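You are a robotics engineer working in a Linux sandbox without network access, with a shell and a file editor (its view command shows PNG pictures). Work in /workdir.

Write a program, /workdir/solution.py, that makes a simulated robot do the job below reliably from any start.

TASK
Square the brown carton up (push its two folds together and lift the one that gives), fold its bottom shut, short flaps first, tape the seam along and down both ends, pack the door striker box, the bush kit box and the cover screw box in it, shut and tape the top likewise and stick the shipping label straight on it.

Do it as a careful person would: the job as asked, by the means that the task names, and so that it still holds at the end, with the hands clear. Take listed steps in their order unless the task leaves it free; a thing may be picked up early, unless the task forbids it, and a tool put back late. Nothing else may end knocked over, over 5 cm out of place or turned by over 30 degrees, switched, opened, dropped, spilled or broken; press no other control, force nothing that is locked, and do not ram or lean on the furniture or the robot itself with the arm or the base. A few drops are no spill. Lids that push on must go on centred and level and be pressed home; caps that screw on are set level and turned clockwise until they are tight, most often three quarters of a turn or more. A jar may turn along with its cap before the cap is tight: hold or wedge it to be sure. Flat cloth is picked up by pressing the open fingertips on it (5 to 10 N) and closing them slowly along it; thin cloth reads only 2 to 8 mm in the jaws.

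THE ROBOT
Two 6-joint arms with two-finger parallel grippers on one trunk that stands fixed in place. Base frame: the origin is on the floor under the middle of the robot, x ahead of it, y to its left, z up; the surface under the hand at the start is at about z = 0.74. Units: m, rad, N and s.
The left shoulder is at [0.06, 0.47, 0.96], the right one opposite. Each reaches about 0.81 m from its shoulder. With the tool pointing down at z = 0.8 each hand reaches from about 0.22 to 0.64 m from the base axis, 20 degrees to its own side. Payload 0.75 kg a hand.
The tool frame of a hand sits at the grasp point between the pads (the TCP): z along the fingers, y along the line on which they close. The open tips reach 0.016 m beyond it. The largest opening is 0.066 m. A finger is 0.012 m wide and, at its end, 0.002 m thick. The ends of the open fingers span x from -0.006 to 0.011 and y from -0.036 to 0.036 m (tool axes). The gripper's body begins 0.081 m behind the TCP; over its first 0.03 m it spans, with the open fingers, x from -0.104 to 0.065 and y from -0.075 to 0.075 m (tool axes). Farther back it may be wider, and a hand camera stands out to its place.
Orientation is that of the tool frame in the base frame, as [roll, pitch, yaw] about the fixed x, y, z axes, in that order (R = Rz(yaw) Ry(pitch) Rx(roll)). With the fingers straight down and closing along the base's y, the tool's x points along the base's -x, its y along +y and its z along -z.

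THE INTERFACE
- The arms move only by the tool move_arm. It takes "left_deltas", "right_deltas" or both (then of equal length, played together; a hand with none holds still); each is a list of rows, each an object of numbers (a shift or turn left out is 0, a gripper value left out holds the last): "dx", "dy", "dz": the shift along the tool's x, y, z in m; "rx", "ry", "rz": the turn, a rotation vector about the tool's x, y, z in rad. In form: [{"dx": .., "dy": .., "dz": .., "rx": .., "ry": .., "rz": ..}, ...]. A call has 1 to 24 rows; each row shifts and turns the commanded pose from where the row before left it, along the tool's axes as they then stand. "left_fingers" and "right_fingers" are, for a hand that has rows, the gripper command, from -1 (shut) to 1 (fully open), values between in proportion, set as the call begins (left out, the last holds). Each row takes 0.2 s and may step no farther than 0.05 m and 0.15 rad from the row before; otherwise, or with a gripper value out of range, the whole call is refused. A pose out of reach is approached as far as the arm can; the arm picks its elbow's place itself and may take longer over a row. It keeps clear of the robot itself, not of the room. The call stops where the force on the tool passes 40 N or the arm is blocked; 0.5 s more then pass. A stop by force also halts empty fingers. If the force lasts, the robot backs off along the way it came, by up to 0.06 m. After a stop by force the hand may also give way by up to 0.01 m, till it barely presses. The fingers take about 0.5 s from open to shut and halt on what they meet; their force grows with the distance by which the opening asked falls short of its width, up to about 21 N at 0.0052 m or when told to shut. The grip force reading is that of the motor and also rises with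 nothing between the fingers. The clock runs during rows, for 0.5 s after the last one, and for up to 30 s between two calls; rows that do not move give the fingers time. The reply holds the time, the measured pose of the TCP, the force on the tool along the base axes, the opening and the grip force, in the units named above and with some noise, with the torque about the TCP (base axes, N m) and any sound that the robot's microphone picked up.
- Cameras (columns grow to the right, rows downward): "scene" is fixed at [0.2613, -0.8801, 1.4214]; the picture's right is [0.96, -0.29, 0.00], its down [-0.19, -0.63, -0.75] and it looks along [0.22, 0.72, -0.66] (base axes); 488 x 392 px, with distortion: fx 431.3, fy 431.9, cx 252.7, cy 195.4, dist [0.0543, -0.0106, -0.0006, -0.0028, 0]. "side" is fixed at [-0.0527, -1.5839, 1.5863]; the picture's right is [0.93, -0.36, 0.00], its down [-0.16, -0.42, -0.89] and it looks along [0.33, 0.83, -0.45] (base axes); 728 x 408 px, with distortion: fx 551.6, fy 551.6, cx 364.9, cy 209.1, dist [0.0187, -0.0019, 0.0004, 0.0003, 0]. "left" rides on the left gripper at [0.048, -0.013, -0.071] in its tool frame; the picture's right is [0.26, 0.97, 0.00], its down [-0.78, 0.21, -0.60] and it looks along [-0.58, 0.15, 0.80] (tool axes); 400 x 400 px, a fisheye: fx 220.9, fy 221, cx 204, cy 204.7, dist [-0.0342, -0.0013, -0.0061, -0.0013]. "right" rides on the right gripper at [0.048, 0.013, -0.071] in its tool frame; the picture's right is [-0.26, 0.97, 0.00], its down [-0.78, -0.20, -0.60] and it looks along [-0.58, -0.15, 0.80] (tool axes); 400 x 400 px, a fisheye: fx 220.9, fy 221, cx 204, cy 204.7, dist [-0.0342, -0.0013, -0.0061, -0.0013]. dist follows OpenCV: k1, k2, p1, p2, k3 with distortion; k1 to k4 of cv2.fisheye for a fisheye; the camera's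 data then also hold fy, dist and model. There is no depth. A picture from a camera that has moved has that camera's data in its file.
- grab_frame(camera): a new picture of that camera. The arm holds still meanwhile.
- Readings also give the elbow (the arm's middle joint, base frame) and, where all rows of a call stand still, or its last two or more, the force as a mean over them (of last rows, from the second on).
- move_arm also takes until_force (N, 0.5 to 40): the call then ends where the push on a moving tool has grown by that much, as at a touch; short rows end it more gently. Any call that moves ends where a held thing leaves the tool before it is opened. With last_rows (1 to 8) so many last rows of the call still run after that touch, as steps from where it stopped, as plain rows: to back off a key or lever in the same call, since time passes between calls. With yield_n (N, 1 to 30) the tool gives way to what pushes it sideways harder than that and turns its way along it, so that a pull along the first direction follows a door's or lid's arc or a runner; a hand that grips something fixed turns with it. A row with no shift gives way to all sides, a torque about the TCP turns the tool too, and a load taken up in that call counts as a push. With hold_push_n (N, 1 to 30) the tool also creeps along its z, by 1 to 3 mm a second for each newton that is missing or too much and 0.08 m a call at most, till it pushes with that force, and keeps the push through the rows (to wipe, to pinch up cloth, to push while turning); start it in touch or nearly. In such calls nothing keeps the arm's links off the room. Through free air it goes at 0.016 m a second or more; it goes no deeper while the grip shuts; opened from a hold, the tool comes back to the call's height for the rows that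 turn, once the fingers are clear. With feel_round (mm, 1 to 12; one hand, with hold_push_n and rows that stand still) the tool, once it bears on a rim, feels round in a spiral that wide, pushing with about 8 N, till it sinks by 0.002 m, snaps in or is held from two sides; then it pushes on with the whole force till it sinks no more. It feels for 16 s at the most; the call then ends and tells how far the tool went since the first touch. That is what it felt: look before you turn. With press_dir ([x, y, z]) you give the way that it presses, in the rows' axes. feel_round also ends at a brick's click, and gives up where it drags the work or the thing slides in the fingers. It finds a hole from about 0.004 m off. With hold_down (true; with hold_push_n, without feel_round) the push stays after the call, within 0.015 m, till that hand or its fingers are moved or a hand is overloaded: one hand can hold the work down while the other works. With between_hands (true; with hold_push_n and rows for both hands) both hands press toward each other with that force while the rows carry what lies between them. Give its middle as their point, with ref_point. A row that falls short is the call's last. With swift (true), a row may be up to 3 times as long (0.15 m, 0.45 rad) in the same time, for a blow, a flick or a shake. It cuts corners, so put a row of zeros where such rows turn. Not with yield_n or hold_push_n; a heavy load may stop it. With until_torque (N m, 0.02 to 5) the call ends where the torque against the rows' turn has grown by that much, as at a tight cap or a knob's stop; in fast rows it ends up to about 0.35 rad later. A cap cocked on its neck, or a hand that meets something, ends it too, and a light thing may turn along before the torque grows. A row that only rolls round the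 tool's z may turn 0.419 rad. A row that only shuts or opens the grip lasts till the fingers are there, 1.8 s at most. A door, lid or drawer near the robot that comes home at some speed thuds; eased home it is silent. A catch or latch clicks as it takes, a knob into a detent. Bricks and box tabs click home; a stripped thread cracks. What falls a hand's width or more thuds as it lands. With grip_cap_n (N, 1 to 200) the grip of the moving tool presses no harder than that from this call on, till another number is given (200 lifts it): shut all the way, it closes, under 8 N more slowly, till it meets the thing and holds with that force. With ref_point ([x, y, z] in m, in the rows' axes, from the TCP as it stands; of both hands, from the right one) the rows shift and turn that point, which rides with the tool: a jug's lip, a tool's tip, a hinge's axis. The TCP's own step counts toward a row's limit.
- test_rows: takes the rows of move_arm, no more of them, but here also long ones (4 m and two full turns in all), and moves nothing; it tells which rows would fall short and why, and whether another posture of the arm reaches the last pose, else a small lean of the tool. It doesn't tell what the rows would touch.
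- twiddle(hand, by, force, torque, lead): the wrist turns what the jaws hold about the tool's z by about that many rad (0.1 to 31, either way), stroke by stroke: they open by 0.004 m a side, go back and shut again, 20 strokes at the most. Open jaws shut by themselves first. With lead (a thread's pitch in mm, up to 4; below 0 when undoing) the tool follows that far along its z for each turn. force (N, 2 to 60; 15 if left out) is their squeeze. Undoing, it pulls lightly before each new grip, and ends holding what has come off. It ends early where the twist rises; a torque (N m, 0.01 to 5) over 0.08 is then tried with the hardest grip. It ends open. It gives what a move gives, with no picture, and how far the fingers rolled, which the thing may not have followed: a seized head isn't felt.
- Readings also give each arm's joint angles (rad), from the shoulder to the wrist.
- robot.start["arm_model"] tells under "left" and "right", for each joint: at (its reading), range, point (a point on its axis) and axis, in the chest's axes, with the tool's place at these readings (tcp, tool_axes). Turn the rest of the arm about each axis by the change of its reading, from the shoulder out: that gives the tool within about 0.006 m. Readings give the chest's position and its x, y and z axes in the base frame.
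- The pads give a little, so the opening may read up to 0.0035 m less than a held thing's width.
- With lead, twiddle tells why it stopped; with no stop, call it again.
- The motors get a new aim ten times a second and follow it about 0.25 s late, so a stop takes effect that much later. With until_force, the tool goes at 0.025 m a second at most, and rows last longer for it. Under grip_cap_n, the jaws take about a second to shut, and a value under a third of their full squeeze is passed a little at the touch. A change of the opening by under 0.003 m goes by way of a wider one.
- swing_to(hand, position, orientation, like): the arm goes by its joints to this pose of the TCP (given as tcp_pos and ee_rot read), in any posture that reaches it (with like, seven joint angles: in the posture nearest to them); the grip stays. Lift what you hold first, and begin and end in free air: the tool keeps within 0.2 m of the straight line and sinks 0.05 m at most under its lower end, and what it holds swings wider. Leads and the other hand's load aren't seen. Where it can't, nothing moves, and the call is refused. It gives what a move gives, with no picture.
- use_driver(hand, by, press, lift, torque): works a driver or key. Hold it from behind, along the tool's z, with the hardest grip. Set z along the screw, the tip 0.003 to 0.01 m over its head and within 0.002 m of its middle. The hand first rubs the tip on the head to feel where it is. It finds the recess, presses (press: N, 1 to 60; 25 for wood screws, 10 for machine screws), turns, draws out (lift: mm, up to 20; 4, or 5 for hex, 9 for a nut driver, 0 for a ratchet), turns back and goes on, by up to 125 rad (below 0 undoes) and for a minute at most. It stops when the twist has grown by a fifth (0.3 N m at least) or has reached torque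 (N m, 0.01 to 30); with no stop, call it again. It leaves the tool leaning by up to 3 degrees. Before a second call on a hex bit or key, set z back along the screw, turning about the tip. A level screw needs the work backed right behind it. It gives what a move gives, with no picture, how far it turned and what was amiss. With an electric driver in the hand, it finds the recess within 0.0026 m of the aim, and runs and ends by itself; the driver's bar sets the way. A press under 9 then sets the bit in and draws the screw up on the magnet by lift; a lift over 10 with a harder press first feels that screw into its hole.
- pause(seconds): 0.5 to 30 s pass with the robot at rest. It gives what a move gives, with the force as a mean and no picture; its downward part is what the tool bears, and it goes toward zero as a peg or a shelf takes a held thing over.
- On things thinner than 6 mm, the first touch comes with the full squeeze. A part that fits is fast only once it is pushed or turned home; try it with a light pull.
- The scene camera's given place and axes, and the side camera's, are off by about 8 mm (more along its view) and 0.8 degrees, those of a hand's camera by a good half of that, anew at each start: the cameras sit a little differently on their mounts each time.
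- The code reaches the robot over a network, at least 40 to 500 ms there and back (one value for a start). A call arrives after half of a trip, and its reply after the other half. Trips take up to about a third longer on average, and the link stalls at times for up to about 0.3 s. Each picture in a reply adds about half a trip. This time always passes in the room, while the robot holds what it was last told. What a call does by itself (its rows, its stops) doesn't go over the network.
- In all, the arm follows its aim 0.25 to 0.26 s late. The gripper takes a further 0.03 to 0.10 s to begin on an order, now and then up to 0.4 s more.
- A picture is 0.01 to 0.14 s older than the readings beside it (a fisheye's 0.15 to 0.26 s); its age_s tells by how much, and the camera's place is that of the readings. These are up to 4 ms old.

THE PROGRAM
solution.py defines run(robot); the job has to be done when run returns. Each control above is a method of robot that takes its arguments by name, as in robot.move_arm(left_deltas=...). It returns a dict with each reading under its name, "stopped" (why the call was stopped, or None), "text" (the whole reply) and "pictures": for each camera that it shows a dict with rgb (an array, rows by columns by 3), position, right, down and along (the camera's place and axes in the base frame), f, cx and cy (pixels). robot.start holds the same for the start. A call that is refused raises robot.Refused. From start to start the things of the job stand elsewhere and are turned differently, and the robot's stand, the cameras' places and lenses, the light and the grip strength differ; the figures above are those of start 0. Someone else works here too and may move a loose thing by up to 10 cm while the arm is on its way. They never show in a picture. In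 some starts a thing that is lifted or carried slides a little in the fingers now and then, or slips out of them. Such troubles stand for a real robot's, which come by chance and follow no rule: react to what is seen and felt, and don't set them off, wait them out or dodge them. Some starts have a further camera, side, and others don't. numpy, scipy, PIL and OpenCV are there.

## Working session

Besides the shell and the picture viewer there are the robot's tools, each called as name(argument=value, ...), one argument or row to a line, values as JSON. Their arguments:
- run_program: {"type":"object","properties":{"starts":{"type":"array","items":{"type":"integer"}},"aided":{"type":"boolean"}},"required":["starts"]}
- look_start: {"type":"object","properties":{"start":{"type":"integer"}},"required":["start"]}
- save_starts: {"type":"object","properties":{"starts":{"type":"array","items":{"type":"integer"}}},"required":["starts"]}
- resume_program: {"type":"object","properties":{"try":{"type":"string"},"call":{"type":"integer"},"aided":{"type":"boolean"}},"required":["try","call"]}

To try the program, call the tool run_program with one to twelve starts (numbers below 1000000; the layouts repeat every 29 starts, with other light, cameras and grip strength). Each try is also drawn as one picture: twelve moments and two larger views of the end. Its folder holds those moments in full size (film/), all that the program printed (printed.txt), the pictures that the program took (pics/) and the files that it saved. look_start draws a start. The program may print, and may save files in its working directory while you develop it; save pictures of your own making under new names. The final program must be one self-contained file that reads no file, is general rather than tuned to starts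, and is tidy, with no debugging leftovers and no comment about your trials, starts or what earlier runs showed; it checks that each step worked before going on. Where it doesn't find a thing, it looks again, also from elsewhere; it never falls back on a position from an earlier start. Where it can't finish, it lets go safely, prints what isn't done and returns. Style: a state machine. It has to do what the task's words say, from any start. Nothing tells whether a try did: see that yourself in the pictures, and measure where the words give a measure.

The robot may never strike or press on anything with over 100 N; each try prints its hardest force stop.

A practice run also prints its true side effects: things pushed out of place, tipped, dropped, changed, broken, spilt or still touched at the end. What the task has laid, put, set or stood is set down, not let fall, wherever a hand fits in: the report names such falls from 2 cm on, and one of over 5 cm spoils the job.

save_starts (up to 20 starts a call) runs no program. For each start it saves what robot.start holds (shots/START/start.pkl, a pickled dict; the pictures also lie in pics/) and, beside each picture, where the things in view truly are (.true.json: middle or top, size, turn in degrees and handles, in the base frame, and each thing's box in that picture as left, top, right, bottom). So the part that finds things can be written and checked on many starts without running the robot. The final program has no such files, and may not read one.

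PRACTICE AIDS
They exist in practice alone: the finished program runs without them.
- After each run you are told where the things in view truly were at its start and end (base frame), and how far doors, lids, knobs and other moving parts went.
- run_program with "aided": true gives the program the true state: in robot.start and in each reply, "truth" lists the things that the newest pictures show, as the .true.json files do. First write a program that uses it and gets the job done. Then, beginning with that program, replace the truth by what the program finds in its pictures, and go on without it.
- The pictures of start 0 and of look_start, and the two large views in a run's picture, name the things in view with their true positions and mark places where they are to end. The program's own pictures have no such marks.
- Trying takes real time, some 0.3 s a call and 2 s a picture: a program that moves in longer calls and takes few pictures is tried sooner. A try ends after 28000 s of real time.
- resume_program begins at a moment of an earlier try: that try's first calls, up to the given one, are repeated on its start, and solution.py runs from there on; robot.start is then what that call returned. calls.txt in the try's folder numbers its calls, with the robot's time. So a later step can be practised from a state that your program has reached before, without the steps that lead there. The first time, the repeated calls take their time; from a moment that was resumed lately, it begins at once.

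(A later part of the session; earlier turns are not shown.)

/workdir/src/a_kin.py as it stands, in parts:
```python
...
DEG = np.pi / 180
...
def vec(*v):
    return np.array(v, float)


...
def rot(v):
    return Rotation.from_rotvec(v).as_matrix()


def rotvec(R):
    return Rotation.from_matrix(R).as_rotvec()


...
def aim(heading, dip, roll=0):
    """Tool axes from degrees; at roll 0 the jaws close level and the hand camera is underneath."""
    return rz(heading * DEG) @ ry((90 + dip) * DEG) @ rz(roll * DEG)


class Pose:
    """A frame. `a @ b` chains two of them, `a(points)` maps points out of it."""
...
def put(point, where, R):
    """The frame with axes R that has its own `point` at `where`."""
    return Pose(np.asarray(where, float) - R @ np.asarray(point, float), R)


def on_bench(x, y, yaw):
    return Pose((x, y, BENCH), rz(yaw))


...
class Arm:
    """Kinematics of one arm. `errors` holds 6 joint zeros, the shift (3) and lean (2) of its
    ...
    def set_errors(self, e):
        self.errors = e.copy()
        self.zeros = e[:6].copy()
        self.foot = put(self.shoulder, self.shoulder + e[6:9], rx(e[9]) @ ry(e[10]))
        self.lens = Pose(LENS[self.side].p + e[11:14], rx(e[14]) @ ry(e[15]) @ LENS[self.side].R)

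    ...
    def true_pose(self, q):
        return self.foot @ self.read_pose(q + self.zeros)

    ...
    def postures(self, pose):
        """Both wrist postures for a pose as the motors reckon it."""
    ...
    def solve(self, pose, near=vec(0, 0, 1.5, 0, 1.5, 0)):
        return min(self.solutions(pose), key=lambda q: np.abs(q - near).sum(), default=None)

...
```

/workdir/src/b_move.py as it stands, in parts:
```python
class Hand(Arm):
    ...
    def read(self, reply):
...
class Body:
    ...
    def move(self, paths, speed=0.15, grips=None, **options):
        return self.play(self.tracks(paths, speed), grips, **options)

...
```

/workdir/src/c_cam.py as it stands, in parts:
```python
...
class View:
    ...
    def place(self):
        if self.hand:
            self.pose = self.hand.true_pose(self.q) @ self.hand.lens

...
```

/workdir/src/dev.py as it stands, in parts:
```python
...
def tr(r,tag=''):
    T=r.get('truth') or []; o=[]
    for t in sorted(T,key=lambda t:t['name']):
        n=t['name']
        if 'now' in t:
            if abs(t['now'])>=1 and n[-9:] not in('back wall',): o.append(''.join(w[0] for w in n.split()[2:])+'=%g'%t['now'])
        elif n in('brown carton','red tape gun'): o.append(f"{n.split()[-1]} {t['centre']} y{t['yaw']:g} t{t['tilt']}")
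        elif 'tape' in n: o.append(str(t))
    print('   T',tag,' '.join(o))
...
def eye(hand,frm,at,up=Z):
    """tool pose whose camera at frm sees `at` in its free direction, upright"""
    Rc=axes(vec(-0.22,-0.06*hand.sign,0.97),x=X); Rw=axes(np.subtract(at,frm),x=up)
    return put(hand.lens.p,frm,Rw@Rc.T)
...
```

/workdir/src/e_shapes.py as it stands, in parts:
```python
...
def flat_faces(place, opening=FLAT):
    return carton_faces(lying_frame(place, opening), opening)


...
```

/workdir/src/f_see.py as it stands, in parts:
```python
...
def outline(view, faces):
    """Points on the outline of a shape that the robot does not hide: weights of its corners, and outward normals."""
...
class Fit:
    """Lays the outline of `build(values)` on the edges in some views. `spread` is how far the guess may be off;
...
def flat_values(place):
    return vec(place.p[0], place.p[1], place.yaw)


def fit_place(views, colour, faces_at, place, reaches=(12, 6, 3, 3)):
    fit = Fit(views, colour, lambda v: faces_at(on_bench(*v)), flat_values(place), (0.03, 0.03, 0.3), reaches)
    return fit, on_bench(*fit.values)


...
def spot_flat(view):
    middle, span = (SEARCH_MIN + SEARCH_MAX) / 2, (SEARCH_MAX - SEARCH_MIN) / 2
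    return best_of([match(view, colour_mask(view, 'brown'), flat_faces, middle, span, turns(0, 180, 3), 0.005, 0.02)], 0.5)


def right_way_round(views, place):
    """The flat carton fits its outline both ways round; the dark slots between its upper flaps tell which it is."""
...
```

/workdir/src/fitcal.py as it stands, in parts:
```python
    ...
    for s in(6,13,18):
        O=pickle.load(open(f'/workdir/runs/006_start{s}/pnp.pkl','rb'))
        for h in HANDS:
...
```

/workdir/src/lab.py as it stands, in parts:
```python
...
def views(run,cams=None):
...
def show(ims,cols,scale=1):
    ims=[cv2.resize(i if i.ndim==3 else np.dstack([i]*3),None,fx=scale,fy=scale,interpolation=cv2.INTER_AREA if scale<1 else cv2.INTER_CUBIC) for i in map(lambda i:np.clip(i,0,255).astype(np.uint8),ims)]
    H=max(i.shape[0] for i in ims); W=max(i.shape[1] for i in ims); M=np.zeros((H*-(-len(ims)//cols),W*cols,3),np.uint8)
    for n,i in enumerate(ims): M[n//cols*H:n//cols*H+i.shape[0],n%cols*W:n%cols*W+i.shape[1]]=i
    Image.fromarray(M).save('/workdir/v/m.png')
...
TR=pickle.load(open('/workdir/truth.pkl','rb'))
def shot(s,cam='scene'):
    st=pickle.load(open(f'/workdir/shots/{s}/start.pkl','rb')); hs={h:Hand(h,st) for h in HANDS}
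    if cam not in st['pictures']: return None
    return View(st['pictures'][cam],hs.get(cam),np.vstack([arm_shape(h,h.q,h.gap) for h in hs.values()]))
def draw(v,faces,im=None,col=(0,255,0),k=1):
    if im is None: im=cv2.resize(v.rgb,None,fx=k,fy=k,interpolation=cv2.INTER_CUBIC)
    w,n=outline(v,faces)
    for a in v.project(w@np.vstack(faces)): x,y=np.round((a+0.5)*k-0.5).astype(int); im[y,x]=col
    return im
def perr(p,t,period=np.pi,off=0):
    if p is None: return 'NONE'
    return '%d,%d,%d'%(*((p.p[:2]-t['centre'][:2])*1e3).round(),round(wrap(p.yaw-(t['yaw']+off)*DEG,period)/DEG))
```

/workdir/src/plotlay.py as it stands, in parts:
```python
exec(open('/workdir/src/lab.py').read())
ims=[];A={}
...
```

View /workdir/v/m.png

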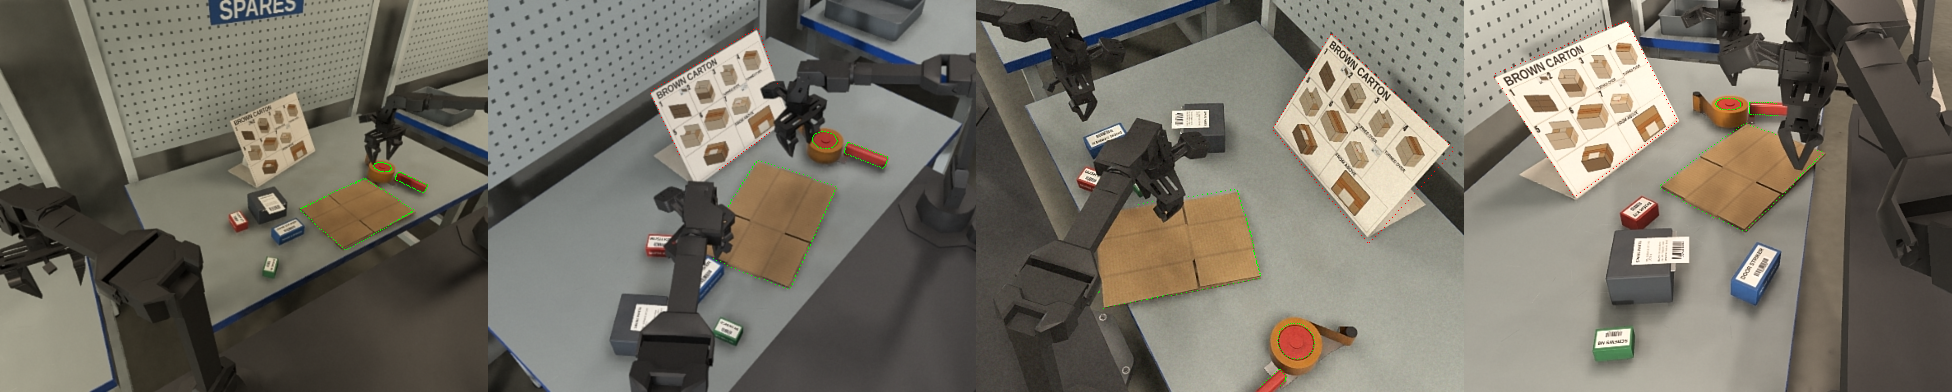

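```bash
cd /workdir
for r in 022 028 029 030; do echo "# $r"; sed -n '/^def run/,/^_run/p' runs/${r}_start13/solution.py | sed '/^_run/,$d'; done; cut -c1-150 runs/022_start13/out.txt | tail -32 | grep -v '^l' | head -24; cut -c1-150 runs/029_start13/out.txt | grep T | head -20; cut -c1-150 runs/030_start13/out.txt | grep T
```

```text
# 022
def run(robot):
    b=Dev(robot,13); L,R=b.left,b.right; b.verbose=False
    RL=aim(-90,62,90); RR=aim(90,65,-90)
    b.to(L,put(tip,[0.44,0.0,0.9],RL),vec(0,0,1,-2.5,-0.7,0.4)); b.to(R,put(tip,[0.44,-0.405,0.9],RR),vec(0,0,1,-2.5,-0.7,-0.4))
    b.move({L:put(tip,[0.44,-0.005,0.741],RL),R:put(tip,[0.44,-0.395,0.747],RR)},0.08,grips={L:0,R:0})
    def st(a,f):
        k=min(1,a/50); pl=vec(0.44,-0.012+0.002*k,0.741); pr=vec(0.44,-0.235,0.7437)+np.interp(a,[0,50,90],[0.153,0.153,0.14])*vec(0,-np.cos(a*DEG),np.sin(a*DEG)); d=unit(pr-pl)
        return {L:put(tip,pl,aim(-90,62-22*k,90)).pushing(f*d),R:put(tip,pr,aim(90,65-a*0.6,-90)).pushing(-f*d)}
    for a,f in [(1.2,0),(1.2,20),(6,20),(10,20),(15,18),(22,15),(30,12),(45,8),(60,5),(75,4),(88,2)]:
        b.move(st(a,f),0.05); tr(b.reply,a)
    def clamp(C,f,out=0):
        return {L:(C@put(tip,(0,0.113+out,0.025),aim(-90,0,90))).pushing(-f*Y),R:(C@put(tip,(0,-0.113-out,0.025),aim(90,0,-90))).pushing(f*Y)}
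    C=Pose((0.44,-0.125,0.818))
    b.move({L:put(tip,(0.44,-0.011,0.79),aim(-90,25,90))},0.05); tr(b.reply)
    b.move(clamp(C,0),0.05,grips={L:0.066,R:0.066}); tr(b.reply)
    b.verbose=True
    b.move(clamp(C,6),0.05); b.pic('side')
    b.move(clamp(C+Z*0.09,6),0.05); tr(b.reply)
    for a in (30,60,90): b.move(clamp(Pose(C.p+Z*0.09,ry(a*DEG)),6),0.08); tr(b.reply)
    b.pic('side')
    C=Pose((0.42,-0.125,0.867),ry(90*DEG))
    b.move(clamp(C,6),0.05); b.pic('side')
    b.move(clamp(C,0,0.04),0.02); tr(b.reply); tr(robot.pause(seconds=5)); b.pic('side','scene')
# 028
def run(robot):
    b=Dev(robot,13); L,R=b.left,b.right; b.verbose=False
    print(L.q,R.q)
    C0=Pose((0.44,-0.122,0.818))
    hold={h:C0.inv@h.aim for h in (L,R)}
    def at(C,f=2):
        P={h:C@hold[h] for h in hold}; d=unit(P[R](tip)-P[L](tip))
        return {L:P[L].pushing(f*d),R:P[R].pushing(-f*d)}
    b.move(at(C0+Z*0.1),0.08); tr(b.reply)
    for a in (30,60,90): b.move(at(Pose(C0.p+vec(-a/90*0.05,-a/90*0.06,0.1),rz(-a/90*20*DEG)@ry(a*DEG))),0.08); tr(b.reply,a)
    b.pic('side')
    C=Pose((0.39,-0.182,0.866),rz(-20*DEG)@ry(90*DEG))
    b.move(at(C),0.05); tr(b.reply); print(L.q,R.q)
    d=unit(R.aim(tip)-L.aim(tip))
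    for k in range(5):
        b.move({L:L.aim.pushing((0,0,0))+-d*0.012,R:R.aim.pushing((0,0,0))+d*0.012},0.03); tr(b.reply)
    for k in range(3): tr(robot.pause(seconds=3))
    b.pic('side')
# 029
def run(robot):
    b=Dev(robot,13); L,R=b.left,b.right; b.verbose=False
    C0=Pose(vec(0.44,-0.122,0.818)+vec(-60/90*0.05,-60/90*0.06,0.1),rz(-60/90*20*DEG)@ry(60*DEG))
    hold={h:C0.inv@h.aim for h in (L,R)}
    def at(C,f=2):
        P={h:C@hold[h] for h in hold}; d=unit(P[R](tip)-P[L](tip))
        P[L]=put(tip,P[L](tip),rz(30*DEG)@P[L].R)
        return {L:P[L].pushing(f*d),R:P[R].pushing(-f*d)}
    C=Pose((0.39,-0.182,0.866),rz(-20*DEG)@ry(90*DEG))
    b.move(at(C+Z*0.04),0.05); tr(b.reply)
    b.pic('side')
    b.move(at(C),0.05); tr(b.reply); print(L.q,R.q)
    d=unit(R.aim(tip)-L.aim(tip))
    b.move({L:L.aim+d*0.015,R:R.aim+-d*0.015},0.03); tr(b.reply); tr(robot.pause(seconds=3))
    for k in range(5):
        b.move({L:L.aim.pushing((0,0,0))+-d*0.014,R:R.aim.pushing((0,0,0))+d*0.014},0.03); tr(b.reply)
    for k in range(3): tr(robot.pause(seconds=3))
    b.pic('side')
# 030
def run(robot):
    b=Dev(robot,13); L,R=b.left,b.right; b.verbose=False
    d=unit(R.aim(tip)-L.aim(tip))
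    for k in range(3):
        b.move({L:put(tip,L.aim(tip)+d*0.0+X*0.005,L.aim.R).pushing(2*d),R:put(tip,R.aim(tip)-d*0.027+X*0.015,rz(-3*DEG)@R.aim.R).pushing(-2*d)},0.03); tr(b.reply)
    tr(robot.pause(seconds=3))
    d=unit(R.aim(tip)-L.aim(tip))
    for k in range(6):
        b.move({L:L.aim.pushing((0,0,0))+-d*0.008,R:R.aim.pushing((0,0,0))+d*0.02},0.03); tr(b.reply)
    for k in range(2): tr(robot.pause(seconds=5))
    b.pic('side')
   T 45 carton [0.437, -0.126, 0.743] y-89 t1 lw=46.8 rw=46.8
   T 60 carton [0.439, -0.123, 0.742] y-90 t0 lw=59 rw=59
   T 75 carton [0.44, -0.122, 0.742] y-90 t0 lw=73.4 rw=73.4
   T 88 carton [0.44, -0.121, 0.742] y-90 t0 lw=87.6 rw=87.6
   T  carton [0.44, -0.122, 0.754] y-89 t6 lw=93.9 rw=93.9
r 25.9 r26 [ 0.44  -0.254  0.843] e [ 7.  4. 77.] [-5. -3.  0.] F [ 3. -1. -1.] g41.7 ['stopped in row 3 (right hand): the force on the tool passed it
   T  carton [0.445, -0.13, 0.776] y-89 t18 lw=108.1 rw=108.1
r 28.1 r28 [ 0.44  -0.254  0.843] e [12.  8. 73.] [ 4. -6. -0.] F [ 1. -1.  2.] g38.6 ['stopped in row 8 (right hand): the force on the tool passed it
   T pic carton [0.451, -0.126, 0.775] y-89 t18 lw=109.5 rw=109.5
r 30.9 r32 [ 0.44  -0.254  0.933] e [-3.  5.  4.] [-0. -1.  0.] F [ 4. -1. -3.] g36.7 
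   T  carton [0.438, -0.081, 0.861] y-87 t46 lw=106.9 rw=106.9
r 32.5 r34 [ 0.452 -0.254  0.93 ] e [-3.  5.  4.] [-0. -1.  1.] F [-4. -1.  2.] g36.7 
   T  carton [0.41, -0.082, 0.867] y-110 t53 lw=107.4 rw=107.4
r 34.1 r35 [ 0.462 -0.254  0.92 ] e [-3.  4.  5.] [-0. -1.  1.] F [-4. -3.  3.] g36.7 
   T  carton [0.42, -0.076, 0.871] y-118 t55 lw=105.7 rtf=1.2 rw=105.7
r 35.7 r36 [ 0.465 -0.254  0.908] e [1. 0. 9.] [ 0. -1. -0.] F [-3. -5.  4.] g36.7 
   T  carton [0.427, -0.075, 0.874] y-124 t56 ftf=4.7 lw=103.9 rtf=1.3 rw=103.9
   T pic carton [0.427, -0.074, 0.874] y-124 t56 ftf=4.7 lw=103.8 rtf=1.3 rw=103.8
r 37.5 r38 [ 0.445 -0.254  0.867] e [13. -7. 25.] [ 2. -3. -2.] F [  4. -10.  16.] g37.1 
   T pic carton [0.416, -0.078, 0.855] y-122 t46 ftf=5.6 lw=99.9 rtf=1.5 rw=99.8
r 40.2 r41 [ 0.445 -0.294  0.867] e [ 1. -1.  5.] [-0. -1. -0.] F [-1.  1.  2.] g36.7 
   T  carton [0.411, -0.064, 0.836] y-114 t36 ftf=1.6 lw=74.2 rtf=1.4 rw=74.2
   T  carton [0.413, -0.064, 0.835] y-114 t35 ftf=1.6 lw=74.2 rtf=1.4 rw=74.2
   T pic carton [0.413, -0.064, 0.835] y-114 t35 ftf=1.6 lw=74.2 rtf=1.4 rw=74.2
   T  carton [0.315, -0.153, 0.903] y-111 t89 lw=75.7 rw=75.7
   T pic carton [0.315, -0.153, 0.903] y-111 t89 lw=75.7 rw=75.7
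   T  carton [0.315, -0.154, 0.868] y-111 t90 lw=75.3 rw=75.3
   T  carton [0.31, -0.164, 0.868] y-116 t90 lw=89.6 rw=89.6
   T  carton [0.31, -0.165, 0.867] y-117 t90 lw=90.3 rw=90.3
   T  carton [0.315, -0.154, 0.866] y-111 t90 lw=76.2 rw=76.2
   T  carton [0.322, -0.145, 0.866] y-106 t90 lw=60.8 rw=60.8
   T  carton [0.323, -0.145, 0.866] y-105 t90 lw=59.6 rw=59.6
   T  carton [0.323, -0.145, 0.866] y-105 t90 lw=59.6 rw=59.6
   T  carton [0.323, -0.145, 0.866] y-105 t90 lw=59.6 rw=59.6 gun [0.484, -0.516, 0.769] y10 t0
   T  carton [0.323, -0.145, 0.866] y-105 t90 lw=59.6 rw=59.6 gun [0.484, -0.516, 0.769] y10 t0
   T  carton [0.323, -0.145, 0.866] y-105 t90 lw=59.6 rw=59.6 gun [0.484, -0.516, 0.769] y10 t0
   T  carton [0.323, -0.145, 0.866] y-105 t90 lw=59.6 rw=59.6 gun [0.484, -0.516, 0.769] y10 t0
   T pic carton [0.323, -0.145, 0.866] y-105 t90 lw=59.6 rw=59.6 gun [0.484, -0.516, 0.769] y10 t0
   T  carton [0.312, -0.165, 0.867] y-117 t90 lw=101.6 rw=101.6
   T  carton [0.317, -0.166, 0.868] y-117 t90 lw=112.1 rw=112.1
   T  carton [0.324, -0.168, 0.867] y-115 t90 lw=122.1 rw=122.1
   T  carton [0.325, -0.168, 0.867] y-115 t90 lw=122.2 rw=122.2
   T  carton [0.327, -0.161, 0.866] y-113 t90 lw=110.7 rw=110.7
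   T  carton [0.33, -0.156, 0.866] y-110 t90 lw=99.2 rw=99.2
   T  carton [0.333, -0.151, 0.866] y-106 t90 lw=87.6 rw=87.6
   T  carton [0.334, -0.149, 0.866] y-106 t90 lw=85.8 rw=85.8
   T  carton [0.334, -0.149, 0.866] y-106 t90 lw=85.8 rw=85.8 gun [0.484, -0.516, 0.769] y10 t0
   T  carton [0.334, -0.149, 0.866] y-106 t90 lw=85.8 rw=85.8 gun [0.484, -0.516, 0.769] y10 t0
   T  carton [0.334, -0.149, 0.866] y-106 t90 lw=85.8 rw=85.8 gun [0.484, -0.516, 0.769] y10 t0
   T  carton [0.334, -0.149, 0.866] y-106 t90 lw=85.8 rw=85.8 gun [0.484, -0.516, 0.769] y10 t0
   T pic carton [0.334, -0.149, 0.866] y-106 t90 lw=85.8 rw=85.8 gun [0.484, -0.516, 0.769] y10 t0
```

```bash
cd /workdir; cat >> src/f_see.py <<'X'


ARM_SPREAD = vec(10, 10, 10, 40, 40, 40, 6, 6, 4, 8, 8, 4, 4, 4, 8, 8) * 1e-3


def calibrate(views, place, reaches):
    """Fits the errors of the arms that took the views, and the place of the flat carton that they show."""
    hands = list(dict.fromkeys(view.hand for view in views))

    def build(values):
        for hand, errors in zip(hands, values[3:].reshape(-1, 16)):
            hand.set_errors(errors)
        for view in views:
            view.place()
        return flat_faces(on_bench(*values[:3]))

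    fit = Fit(views, 'brown', build, np.r_[flat_values(place), np.zeros(16 * len(hands))],
              np.r_[0.02, 0.02, 0.03, np.tile(ARM_SPREAD, len(hands))], reaches)
    return fit, on_bench(*fit.values)


def mounting(view, place):
    """Where a fixed camera truly is, from the flat carton at a known place."""
    given = view.pose

    def build(values):
        view.pose = Pose(given.p + values[:3], rot(values[3:]) @ given.R)
        return flat_faces(place)

    fit = Fit([view], 'brown', build, np.zeros(6), [0.01] * 3 + [0.015] * 3, (20, 8, 3, 3))
    return view.pose if fit.share > 0.5 else given


def most_telling(arm, postures, count):
    """The postures whose pictures pin down an arm's errors best."""
    probes = [Arm(arm.side) for _ in ARM_SPREAD]
    for probe, errors in zip(probes, np.diag(ARM_SPREAD)):
        probe.set_errors(errors)
    plain, gains = Arm(arm.side), []
    for q in postures:
        moves = [(plain.true_pose(q) @ plain.lens).inv @ probe.true_pose(q) @ probe.lens for probe in probes]
        slope = np.array([np.r_[move.p / 0.001, rotvec(move.R) / 0.003] for move in moves])
        gains.append(slope @ slope.T)
    gains, known, chosen = np.array(gains), np.eye(16), []
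    for _ in range(count):
        best = np.linalg.slogdet(known + gains)[1].argmax()
        known = known + gains[best]
        gains[best] = 0
        chosen.append(postures[best])
    return chosen
X
cat > /tmp/a.py <<'X'
exec(open('/workdir/src/lab.py').read())
cal=pickle.load(open('cal.pkl','rb'))
for s in(6,13,18):
    V=views(f'006_start{s}'); H={h:Arm(h) for h in HANDS}
    sc=[v for v in V if v.cam=='scene'] or [shot(s)]; f=spot_flat(sc[0]); fit,f=fit_place(sc[:1],'brown',flat_faces,f,(6,3)); f=right_way_round(sc[:1],f)
    for n in(6,9,30):
        t0=time.time(); use=[]
        for h in HANDS:
            vs=[v for v in V if v.cam==h]
            for v in vs: v.hand=H[h]
            H[h].set_errors(np.zeros(16))
            for v in vs: v.place()
            vs=[v for v in vs if len(outline(v,flat_faces(f))[0])>90]
            qs=most_telling(H[h],[v.q for v in vs],min(n,len(vs))); use+=[v for v in vs if any(v.q is q for q in qs)]
        fit,p=calibrate(use,f,(45,25,12,6,3,3))
        T=TR[s]['brown carton']; W=on_bench(*T['centre'][:2],T['yaw']*DEG)@p.inv; o=[]
        for h in HANDS:
            a=Arm(h); a.set_errors(cal[s,h]); sg=-a.sign
            for P in (put(tip,(0.4,-0.12+sg*0.15,0.745),aim(-90*sg,60,90*sg)),put(tip,(0.37,-0.1+sg*0.1,0.93),aim(-90*sg+30,15,0))):
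                q=a.solve(P); o.append(((W(H[h].true_pose(q)(tip))-P(tip))*1e3).round().astype(int))
        print(s,len(use),perr(p,T,2*np.pi),'%.2f %.2f'%(fit.share,fit.shares.min()),*o,'%.1fs'%(time.time()-t0))
show([draw(v,flat_faces(p)) for v in use[:4]],4)
X
python3 /tmp/a.py
```

```text
Traceback (most recent call last):
  File "/tmp/a.py", line 15, in <module>
    fit,p=calibrate(use,f,(45,25,12,6,3,3))
          ~~~~~~~~~^^^^^^^^^^^^^^^^^^^^^^^^
  File "/workdir/src/f_see.py", line 231, in calibrate
    return fit, on_bench(*fit.values)
                ~~~~~~~~^^^^^^^^^^^^^
TypeError: on_bench() takes 3 positional arguments but 35 were given
```

```bash
cd /workdir; python3 - <<'X'
p='/workdir/src/f_see.py'; s=open(p).read()
s=s.replace("""len(hands))], reaches)
    return fit, on_bench(*fit.values)""","""len(hands))], reaches)
    return fit, on_bench(*fit.values[:3])""")
open(p,'w').write(s)
X
python3 /tmp/a.py
```

```text
6 12 7,-1,0 0.98 0.94 [-1  1  3] [-2  0  3] [-1  0 -2] [ 0  0 -2] 1.3s
6 18 7,-1,0 0.97 0.92 [-1  1  3] [-2  0  3] [ 0  1 -2] [ 0  0 -2] 1.7s
6 40 6,-1,0 0.98 0.90 [0 1 4] [-1  1  3] [ 0  1 -2] [ 0  0 -2] 3.1sTraceback (most recent call last):
  File "/tmp/a.py", line 5, in <module>
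    sc=[v for v in V if v.cam=='scene'] or [shot(s)]; f=spot_flat(sc[0]); fit,f=fit_place(sc[:1],'brown',flat_faces,f,(6,3)); f=right_way_round(sc[:1],f)
                                                                                ~~~~~~~~~^^^^^^^^^^^^^^^^^^^^^^^^^^^^^^^^^^^
  File "/workdir/src/f_see.py", line 144, in fit_place
    fit = Fit(views, colour, lambda v: faces_at(on_bench(*v)), flat_values(place), (0.03, 0.03, 0.3), reaches)
                                                               ~~~~~~~~~~~^^^^^^^
  File "/workdir/src/f_see.py", line 140, in flat_values
    return vec(place.p[0], place.p[1], place.yaw)
               ^^^^^^^
AttributeError: 'NoneType' object has no attribute 'p'
```

```bash
cd /workdir; sed -i "s/sc=\[v for v in V if v.cam=='scene'\] or \[shot(s)\]/sc=[shot(s)]/" /tmp/a.py; sed -i "s/^show.*/show([draw(v,flat_faces(p)) for v in use[:3]]+[views('006_start13',['scene'])[0].rgb],4)/" /tmp/a.py; python3 /tmp/a.py
```

```text
6 12 7,-1,0 0.98 0.93 [-1  1  3] [-2  0  3] [-1  0 -2] [ 0  0 -2] 1.4s
6 18 7,-1,0 0.97 0.93 [-1  1  3] [-2  0  3] [ 0  0 -2] [ 0  0 -2] 1.7s
6 40 6,-1,0 0.97 0.89 [0 1 3] [-1  1  3] [ 0  1 -2] [ 0  0 -2] 3.1s
13 12 -5,0,0 0.98 0.94 [-2  1  1] [-2  0  2] [ 0  0 -2] [ 0  0 -2] 1.3s
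13 18 -5,0,0 0.98 0.93 [-1  0  1] [-2 -1  1] [ 0  1 -2] [-1  1 -2] 1.7s
13 38 -6,0,0 0.97 0.46 [-2  0  2] [-1  0  2] [ 0  1 -2] [ 0  0 -2] 3.1s
18 12 -5,0,0 0.98 0.93 [-1  1  2] [-2  0  2] [-1  1 -2] [-1  0 -2] 1.1s
18 18 -5,0,0 0.98 0.90 [-1  1  2] [-1  0  2] [-1  1 -2] [-1  1 -2] 1.5s
18 36 -5,-1,0 0.99 0.92 [-1  2  3] [-1  1  3] [-1  1 -1] [-1  0 -1] 3.0s
```

View /workdir/v/m.png

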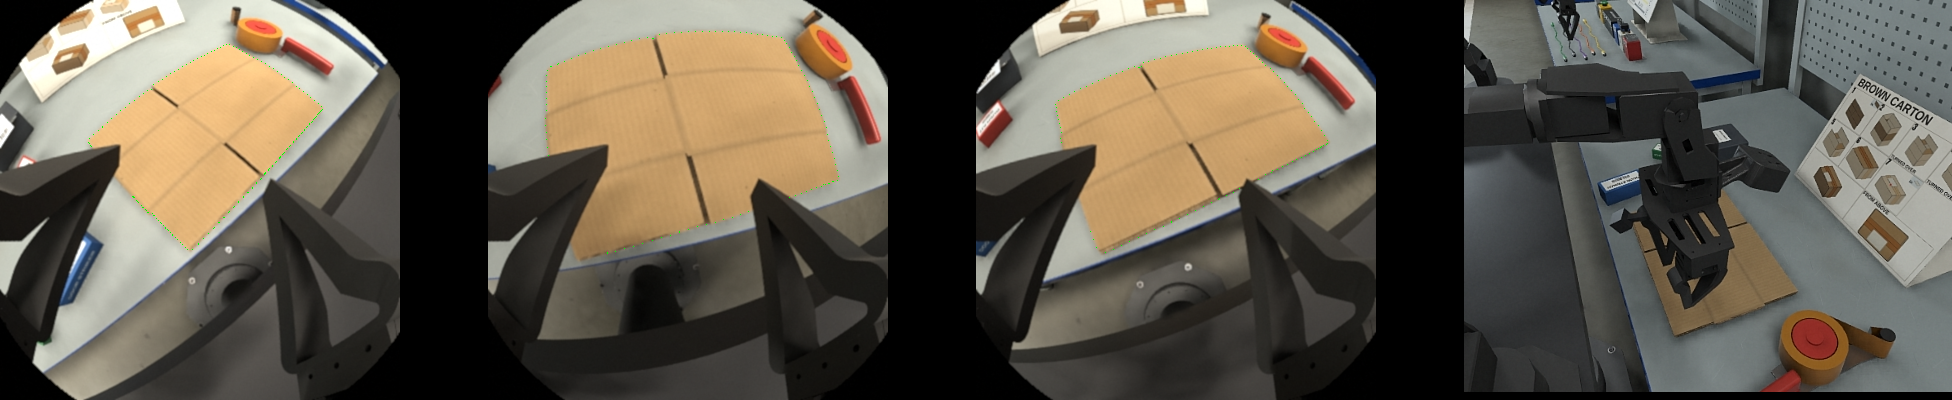

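```bash
cd /workdir; cat > /tmp/b.py <<'X'
src=open('/tmp/a.py').read().split('\n',1)
exec(src[0])
def calibrate(views, place, reaches):
    hands = list(dict.fromkeys(view.hand for view in views))
    flat=np.array(flat_faces(Pose()))
    def build(values):
        for hand, errors in zip(hands, values[6:].reshape(-1, 16)):
            hand.set_errors(errors)
        for view in views:
            view.place()
        f=flat.copy(); u=(f[...,0]-0.075)/0.185; f[...,0]+=u*values[3]; f[...,1]+=f[...,1]/0.126*(values[4]+u*values[5])
        return list(on_bench(*values[:3])(f))
    fit = Fit(views, 'brown', build, np.r_[flat_values(place), np.zeros(3+16 * len(hands))],
              np.r_[0.02, 0.02, 0.03, .003,.003,.003,np.tile(ARM_SPREAD, len(hands))], reaches)
    print((fit.values[3:6]*1e3).round(1),[(h.errors[8:14]*1e3).round().astype(int) for h in hands])
    return fit, on_bench(*fit.values[:3])
exec(src[1].replace('in(6,9,30)','in(7,30)'))
X
python3 /tmp/b.py
```

```text
[-0.2  0.2  0.2] [array([-1,  2,  0, -1, -1,  4]), array([-2,  2,  6, -1,  2, -1])]
6 14 8,-1,0 0.98 0.93 [-1  1  3] [-2  0  3] [ 0  0 -2] [ 0  0 -2] 1.5s
[0.2 0.4 0.3] [array([ 0, -1, -2, -1,  0,  3]), array([-2,  0,  6, -1,  2, -2])]
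6 40 6,-1,0 0.97 0.90 [0 1 3] [-2  1  3] [ 0  1 -2] [ 0  1 -2] 3.2s
[-0.   0.2  0.3] [array([ 0,  3,  6,  6, -2, -2]), array([-1, -2,  3, -4, -2, -1])]
13 14 -5,0,0 0.98 0.94 [-2  0  1] [-2 -1  1] [ 0  1 -2] [-1  1 -2] 1.4s
[-0.1  0.3  0.3] [array([-1,  3,  6,  6, -2, -2]), array([-1, -3,  3, -4, -1, -1])]
13 38 -6,0,0 0.97 0.47 [-2  0  2] [-2 -1  1] [ 0  1 -2] [-1  1 -2] 3.0s
[-0.1  0.4  0.2] [array([-2, -2, -1, -2,  5,  2]), array([-2,  1,  4, -2, -3, -2])]
18 14 -5,0,0 0.98 0.93 [-1  1  2] [-2  0  2] [-1  1 -1] [-1  1 -1] 1.2s
[-0.2  0.3  0.2] [array([-1, -2, -1, -2,  5,  4]), array([-2,  0,  6, -2, -4, -2])]
18 36 -5,-1,0 0.99 0.90 [-1  2  3] [-2  0  3] [-1  1 -1] [-1  1 -1] 3.0s
```

```bash
cd /workdir
for r in 043 044 045 057; do echo "# $r"; sed -n '/^def run/,/^_run/p' runs/${r}_start13/solution.py | sed '/^_run/,$d' | cut -c1-260 | head -24; done;  cut -c1-130 runs/057_start13/out.txt | head -12
```

```text
# 043
def run(robot):
    b=Dev(robot,13); L,R=b.left,b.right; b.verbose=False
    T=Pose((0.3735,-0.1005,0.918),rz(-1.5*DEG))
    def near(a,off=0,f=0): return (T@put(tip,flap(-X,vec(-0.0767,-0.03,-0.002),a,np.interp(a,(0,90),(0.064,0.054)),0.006+off),aim(45,50,0))).pushing(f*(T.R@ry(a*DEG)@X))
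    def far(a,off=0,f=0): return (T@put(tip+Y*G/2,flap(X,vec(0.0767,0.06,-0.002),a,np.interp(a,(0,90),(0.055,0.044)),np.interp(a,(0,90),(0.002,0.008))+off),aim(-90,50,0))).pushing(-f*(T.R@ry(-a*DEG)@X))
    def pinch(a,out=0): return T@Pose((0.0767,0,-0.002),ry(-a*DEG))@put(tip,(0,0.07+out,0.045),aim(-90,30,0))
    def wedge(z): return T@put(tip,(-0.028,0,z),aim(180,96,0))
    def rep(a): tr(b.reply,a); print('      ',L.force,R.force,((L.at.p-L.aim.p)*1e3).round(),((R.at.p-R.aim.p)*1e3).round(),L.gap)
    b.move({R:R.aim+Z*0.1}); b.turn_joints({R:R.solve(wedge(0.12)),L:L.entry([pinch(0,0.12)+Z*0.05,pinch(0),pinch(30),pinch(60),pinch(50,0.07),far(20,0.02)])[0]},{L:0.04,R:G})
    b.move({L:[pinch(0,0.06),pinch(0)],R:[wedge(0.06),wedge(0.025)]},0.1); b.settle(L,R); b.grip({L:0}); rep('pinch')
    b.move({R:wedge(-0.018)},0.05); rep('wedge')
    for a in (15,30,45,60): b.move({L:pinch(a).pushing(-3*Z)},0.06); rep(a)
    b.move({R:wedge(0.12)},0.1,grips={R:0}); rep('out')
    b.turn_joints({R:R.solve(near(0,0.03)+Z*0.06,R.goal)}); b.move({R:near(0,0.03)})
    for a,f in ((0,0),(10,4),(20,7),(35,7),(50,6),(70,6),(90,6),(90,10)):
        b.move({R:near(a,0,f),L:pinch(60).pushing(-3*Z-f*np.cos(a*DEG)*X)},0.08); rep(a)
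    b.grip({L:0.012}); b.move({L:[pinch(50,0.07),far(20,0.02)+Y*0.08+Z*0.03]},0.1); b.grip({L:G}); rep('free')
    b.move({L:far(20,0.02)},0.1)
    for a,f in ((30,0),(50,4),(70,6),(90,6),(90,15)): b.move({L:far(a,0,f)},0.08); rep(a)
    b.move({R:near(90,0.08)+Y*-0.08},0.08); rep('held')
    b.pic('scene','right','left')
# 044
def run(robot):
    b=Dev(robot,13); L,R=b.left,b.right; b.verbose=False
    T=Pose((0.3735,-0.1005,0.918),rz(-1.5*DEG))
    def pinch(h,a,out=0): return T@Pose(R=rz(0 if h is L else np.pi))@Pose((0.0767,0,-0.002),ry(-a*DEG))@put(tip,(0,0.085+out,0.058),aim(-90,15,0))
    def wedge(z): return T@put(tip,(-0.028,0,z),aim(180,96,0))
    def press(z,f=0,y=0.06): return (T@put(tip,(0,y,z),aim(-90,60,0))).pushing(-f*Z)
    def rep(a): tr(b.reply,a); print('      ',L.force,R.force,((L.at.p-L.aim.p)*1e3).round(),((R.at.p-R.aim.p)*1e3).round(),L.gap,R.gap)
    def path(h): return [pinch(h,0,0.08)+Z*0.04,pinch(h,0,0.05),pinch(h,0),pinch(h,40),pinch(h,80),pinch(h,60,0.05)]
    b.move({R:R.aim+Z*0.1}); b.turn_joints({R:R.solve(wedge(0.12)),L:L.entry(path(L))[0]},{L:0.04,R:G})
    b.move({L:path(L)[1:3],R:[wedge(0.06),wedge(0.025)]},0.1); b.settle(L,R); b.grip({L:0}); rep('pinch')
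    b.move({R:wedge(-0.018)},0.05); rep('wedge')
    b.move({L:[pinch(L,a).pushing(-3*Z) for a in (15,30,45,55)]},0.08); rep(55)
    b.move({R:wedge(0.12)},0.1,grips={R:0.04}); rep('out')
    b.move({L:[pinch(L,a).pushing(-3*Z) for a in (70,80)],R:[R.aim-Y*0.08,R.aim-Y*0.16]},0.1); rep(80)
    b.turn_joints({R:R.entry(path(R))[0]}); b.move({R:path(R)[1:3]},0.1); b.settle(R); b.grip({R:0}); rep('pinch')
    for a in (15,30,45,60,70,80): b.move({R:pinch(R,a),L:pinch(L,80).pushing(-3*Z*(1-a/80))},0.08); rep(a)
    b.grip({L:0,R:0},2); rep('hold')
    b.move({h:pinch(h,55) for h in (L,R)},0.1); b.grip({L:0.014,R:0.014}); b.move({h:pinch(h,50,0.06) for h in (L,R)},0.1); rep('free')
    b.move({h:h.aim+Z*0.06 for h in (L,R)})
    b.turn_joints({L:L.solve(press(0.09))},{L:G}); rep('over')
    for z,f in ((0.045,0),(0.025,6),(0.006,10),(0.005,15)): b.move({L:press(z,f)},0.06); rep(z)
    b.pic('scene')
# 045
def run(robot):
    b=Dev(robot,13); L,R=b.left,b.right; b.verbose=False
    T=Pose((0.375,-0.0985,0.918),rz(-1*DEG))
    def pinch(h,a,out=0): return T@Pose(R=rz(0 if h is L else np.pi))@Pose((0.0767,0,-0.002),ry(-a*DEG))@put(tip,(0,0.085+out,0.058),aim(-90,15,0))
    def far(a,off=0,f=0): return (T@put(tip+Y*0.034,flap(X,vec(0.0767,0.07,-0.002),a,0.044,np.interp(a,(0,90),(0.002,0.007))+off),aim(-90,50,0))).pushing(-f*(T.R@ry(-a*DEG)@X))
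    def rep(a): tr(b.reply,a); print('      ',L.force,R.force,((L.at.p-L.aim.p)*1e3).round(),((R.at.p-R.aim.p)*1e3).round(),L.gap,R.gap)
    b.move({L:pinch(L,55)},0.1); b.grip({L:0.02}); b.move({L:[pinch(L,48,0.05),pinch(L,48,0.06)+Z*0.05]},0.1); rep('free')
    b.turn_joints({L:L.solve(far(35,0.03))},{L:G}); rep('over')
    for a,f in ((45,0),(60,3),(75,5),(80,5)): b.move({L:far(a,0,f)},0.06); rep(a)
    b.grip({R:0.008}); b.move({R:pinch(R,78,0.06)},0.1); rep('free')
    b.move({L:far(90,0,15)},0.06); rep(90)
    b.move({R:R.aim+vec(0,-0.05,0.06)})
    Gn=Pose((0.484,-0.516,0.769),rz(10*DEG)); H=Pose((-0.052,-0.017,-0.005),aim(0,56,0))
    b.turn_joints({R:R.solve(Gn@H+Z*0.12)},{R:0.05}); b.move({R:Gn@H},0.08); b.settle(R); b.grip({R:0}); rep('gun')
    R.load=(0.55,H.inv(0.01,0,0)); R.bears_at=H.inv(ROLLER)
    b.move({R:Gn@H+Z*0.2},0.08); rep('up'); b.pic('right')
    def P(y,z,psi,f=(0,0,0)): return (T@put(ROLLER,(0,y,z),gunR(0,-Z,psi))@H).pushing(T.R@vec(*f))
    path=[P(-0.16,-0.045,20),P(-0.125,-0.045,20),P(-0.125,0,20),P(0,0.012,10)]
    q,c=R.entry(path,R.goal,R.bears_at); print(q,c)
    b.move({R:R.aim+Z*0.08}); b.turn_joints({R:q}); b.settle(R); rep('ready')
    b.pic('scene','right')
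    b.move({R:[P(-0.125,-0.045,20),P(-0.125,-0.045,20,(0,5,0))]},0.03); rep('wall'); b.pic('scene')
    b.move({R:P(-0.125,0,20,(0,5,2))},0.03); rep('edge'); b.pic('scene')
    b.move({R:[P(-0.1134-0.0115*np.cos(a),0.0115*np.sin(a),20,(0,5*np.cos(a)+2*np.sin(a),2*np.cos(a)-6*np.sin(a))) for a in (0.5,1,1.57)]},0.02); rep('top'); b.pic('scene')
# 057
def run(robot):
    b=Dev(robot,13); L,R=b.left,b.right
    T=Pose((0.3735,-0.097,0.9185),rz(0*DEG))
    def press(T,h,z,f): return (T@Pose(R=rz(0 if h is L else np.pi))@put(tip,(0,0.07,z),aim(-90,50,0))).pushing(-f*Z)
    b.move({R:R.aim+vec(0,-0.02,0.08)}); b.turn_joints({R:R.solve(press(T,R,0.06,0))},{R:G}); b.move({R:press(T,R,0.005,10)},0.05)
    T2=Pose((0.375,-0.09,0.9185),rz(33*DEG))
    b.move({h:[press(T.toward(T2,s),h,0.005,10) for s in (0,0.25,0.5,0.75,1)] for h in (L,R)},0.04)
    b.move({L:press(T2,L,0.005,14),R:press(T2,R,0.08,0)},0.06)
    b.reply=dict(b.reply,truth=b.pic('scene').get('truth'))
    T=cart(b,(0.375,-0.09)); T=T2 if b.dry else T@Pose((0,-0.003,0),rz(-1.2*DEG)); b.mem['T']=T
    Gn=Pose((0.484,-0.516,0.769),rz(10*DEG))
    def up(a): return put(NOSE,Gn(NOSE-X*0.1*(1-np.cos(a*DEG))),Gn.R@ry(a*DEG))@GC
    b.turn_joints({R:R.solve(Gn@GC+Z*0.12)},{R:0.05}); b.move({R:Gn@GC},0.08); b.settle(R); b.grip({R:0}); b.pic('right')
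    R.load=(0.15,np.zeros(3)); R.bears_at=GC.inv(HUB)
    b.move({R:[tipped(0.5,-0.55,yaw,a)@GC for yaw,a in ((30,0),(60,0),(80,10),(95,25),(105,40),(112,55),(118,70),(123,82))]},0.08); b.pic('right'); print((R.at@GC.inv).p)
    R.load=(0.65,GC.inv(0.01,0,0)); R.bears_at=GC.inv(ROLLER)
    b.move({R:[tipped(0.5,-0.55,123,90)@GC+Z*z for z in (0.005,0.05)]},0.06); b.pic('right','scene'); print((R.at@GC.inv).p)
    def P(y,z,psi,f=(0,0,0)): return (T@put(ROLLER,(0,y,z),gunR(0,-Z,psi))@GC).pushing(T.R@vec(*f))
    b.move({R:P(-0.16,-0.035,45)},0.1); b.settle(R); b.pic('right','scene'); print((R.at@GC.inv).p)
r 248.9 r2 [ 0.356 -0.329  1.069] e [-2.  2.  4.] [-0. -1.  0.] F [ 0.  1. -3.] g9.0 
r 252.0 r5 [ 0.374 -0.177  0.991] e [-1. -1. -0.] [-0.  0. -0.] F [-0.  0. -3.] g65.5 
r 253.8 r8 [ 0.374 -0.177  0.936] e [-1. -1.  2.] [-0.  0.  0.] F [-2. -6. 17.] g65.5 
l 257.0 r13 [ 0.331 -0.023  0.936] e [12. 10. -0.] [1. 0. 1.] F [ 6. -1.  4.] g65.5 
r 257.0 r13 [ 0.419 -0.157  0.936] e [-2.  0.  2.] [-0.  0. -0.] F [-8. -3. 10.] g65.9 
l 259.0 r16 [ 0.331 -0.023  0.936] e [7. 7. 2.] [ 0. -0.  1.] F [4. 0. 9.] g65.9 
r 259.0 r16 [ 0.419 -0.157  1.011] e [-1.  1. -1.] [-0.  0.  0.] F [-0.  2. -3.] g65.5 
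   T pic carton [0.305, -0.126, 0.866] y-60 t90 bbf=85.2 btf=-1.1 fbf=87.2 ftf=3.4 lbf=89.6 lw=88.3 rbf=89.5 rw=88.3
   cart [0.372, -0.088, 0.911] -60.0
r 264.6 r25 [ 0.432 -0.542  0.88 ] e [ 41. 148.  39.] [ 12. -12. 111.] F [ 5.  1. -1.] g49.5 
r 268.2 r30 [ 0.432 -0.542  0.88 ] e [0. 1. 1.] [-0.  0.  0.] F [ 5. -0. -1.] g49.5 
r 270.5 r33 [ 0.432 -0.542  0.76 ] e [-0.  1.  1.] [-0. -0.  0.] F [2. 0. 1.] g49.5 
```

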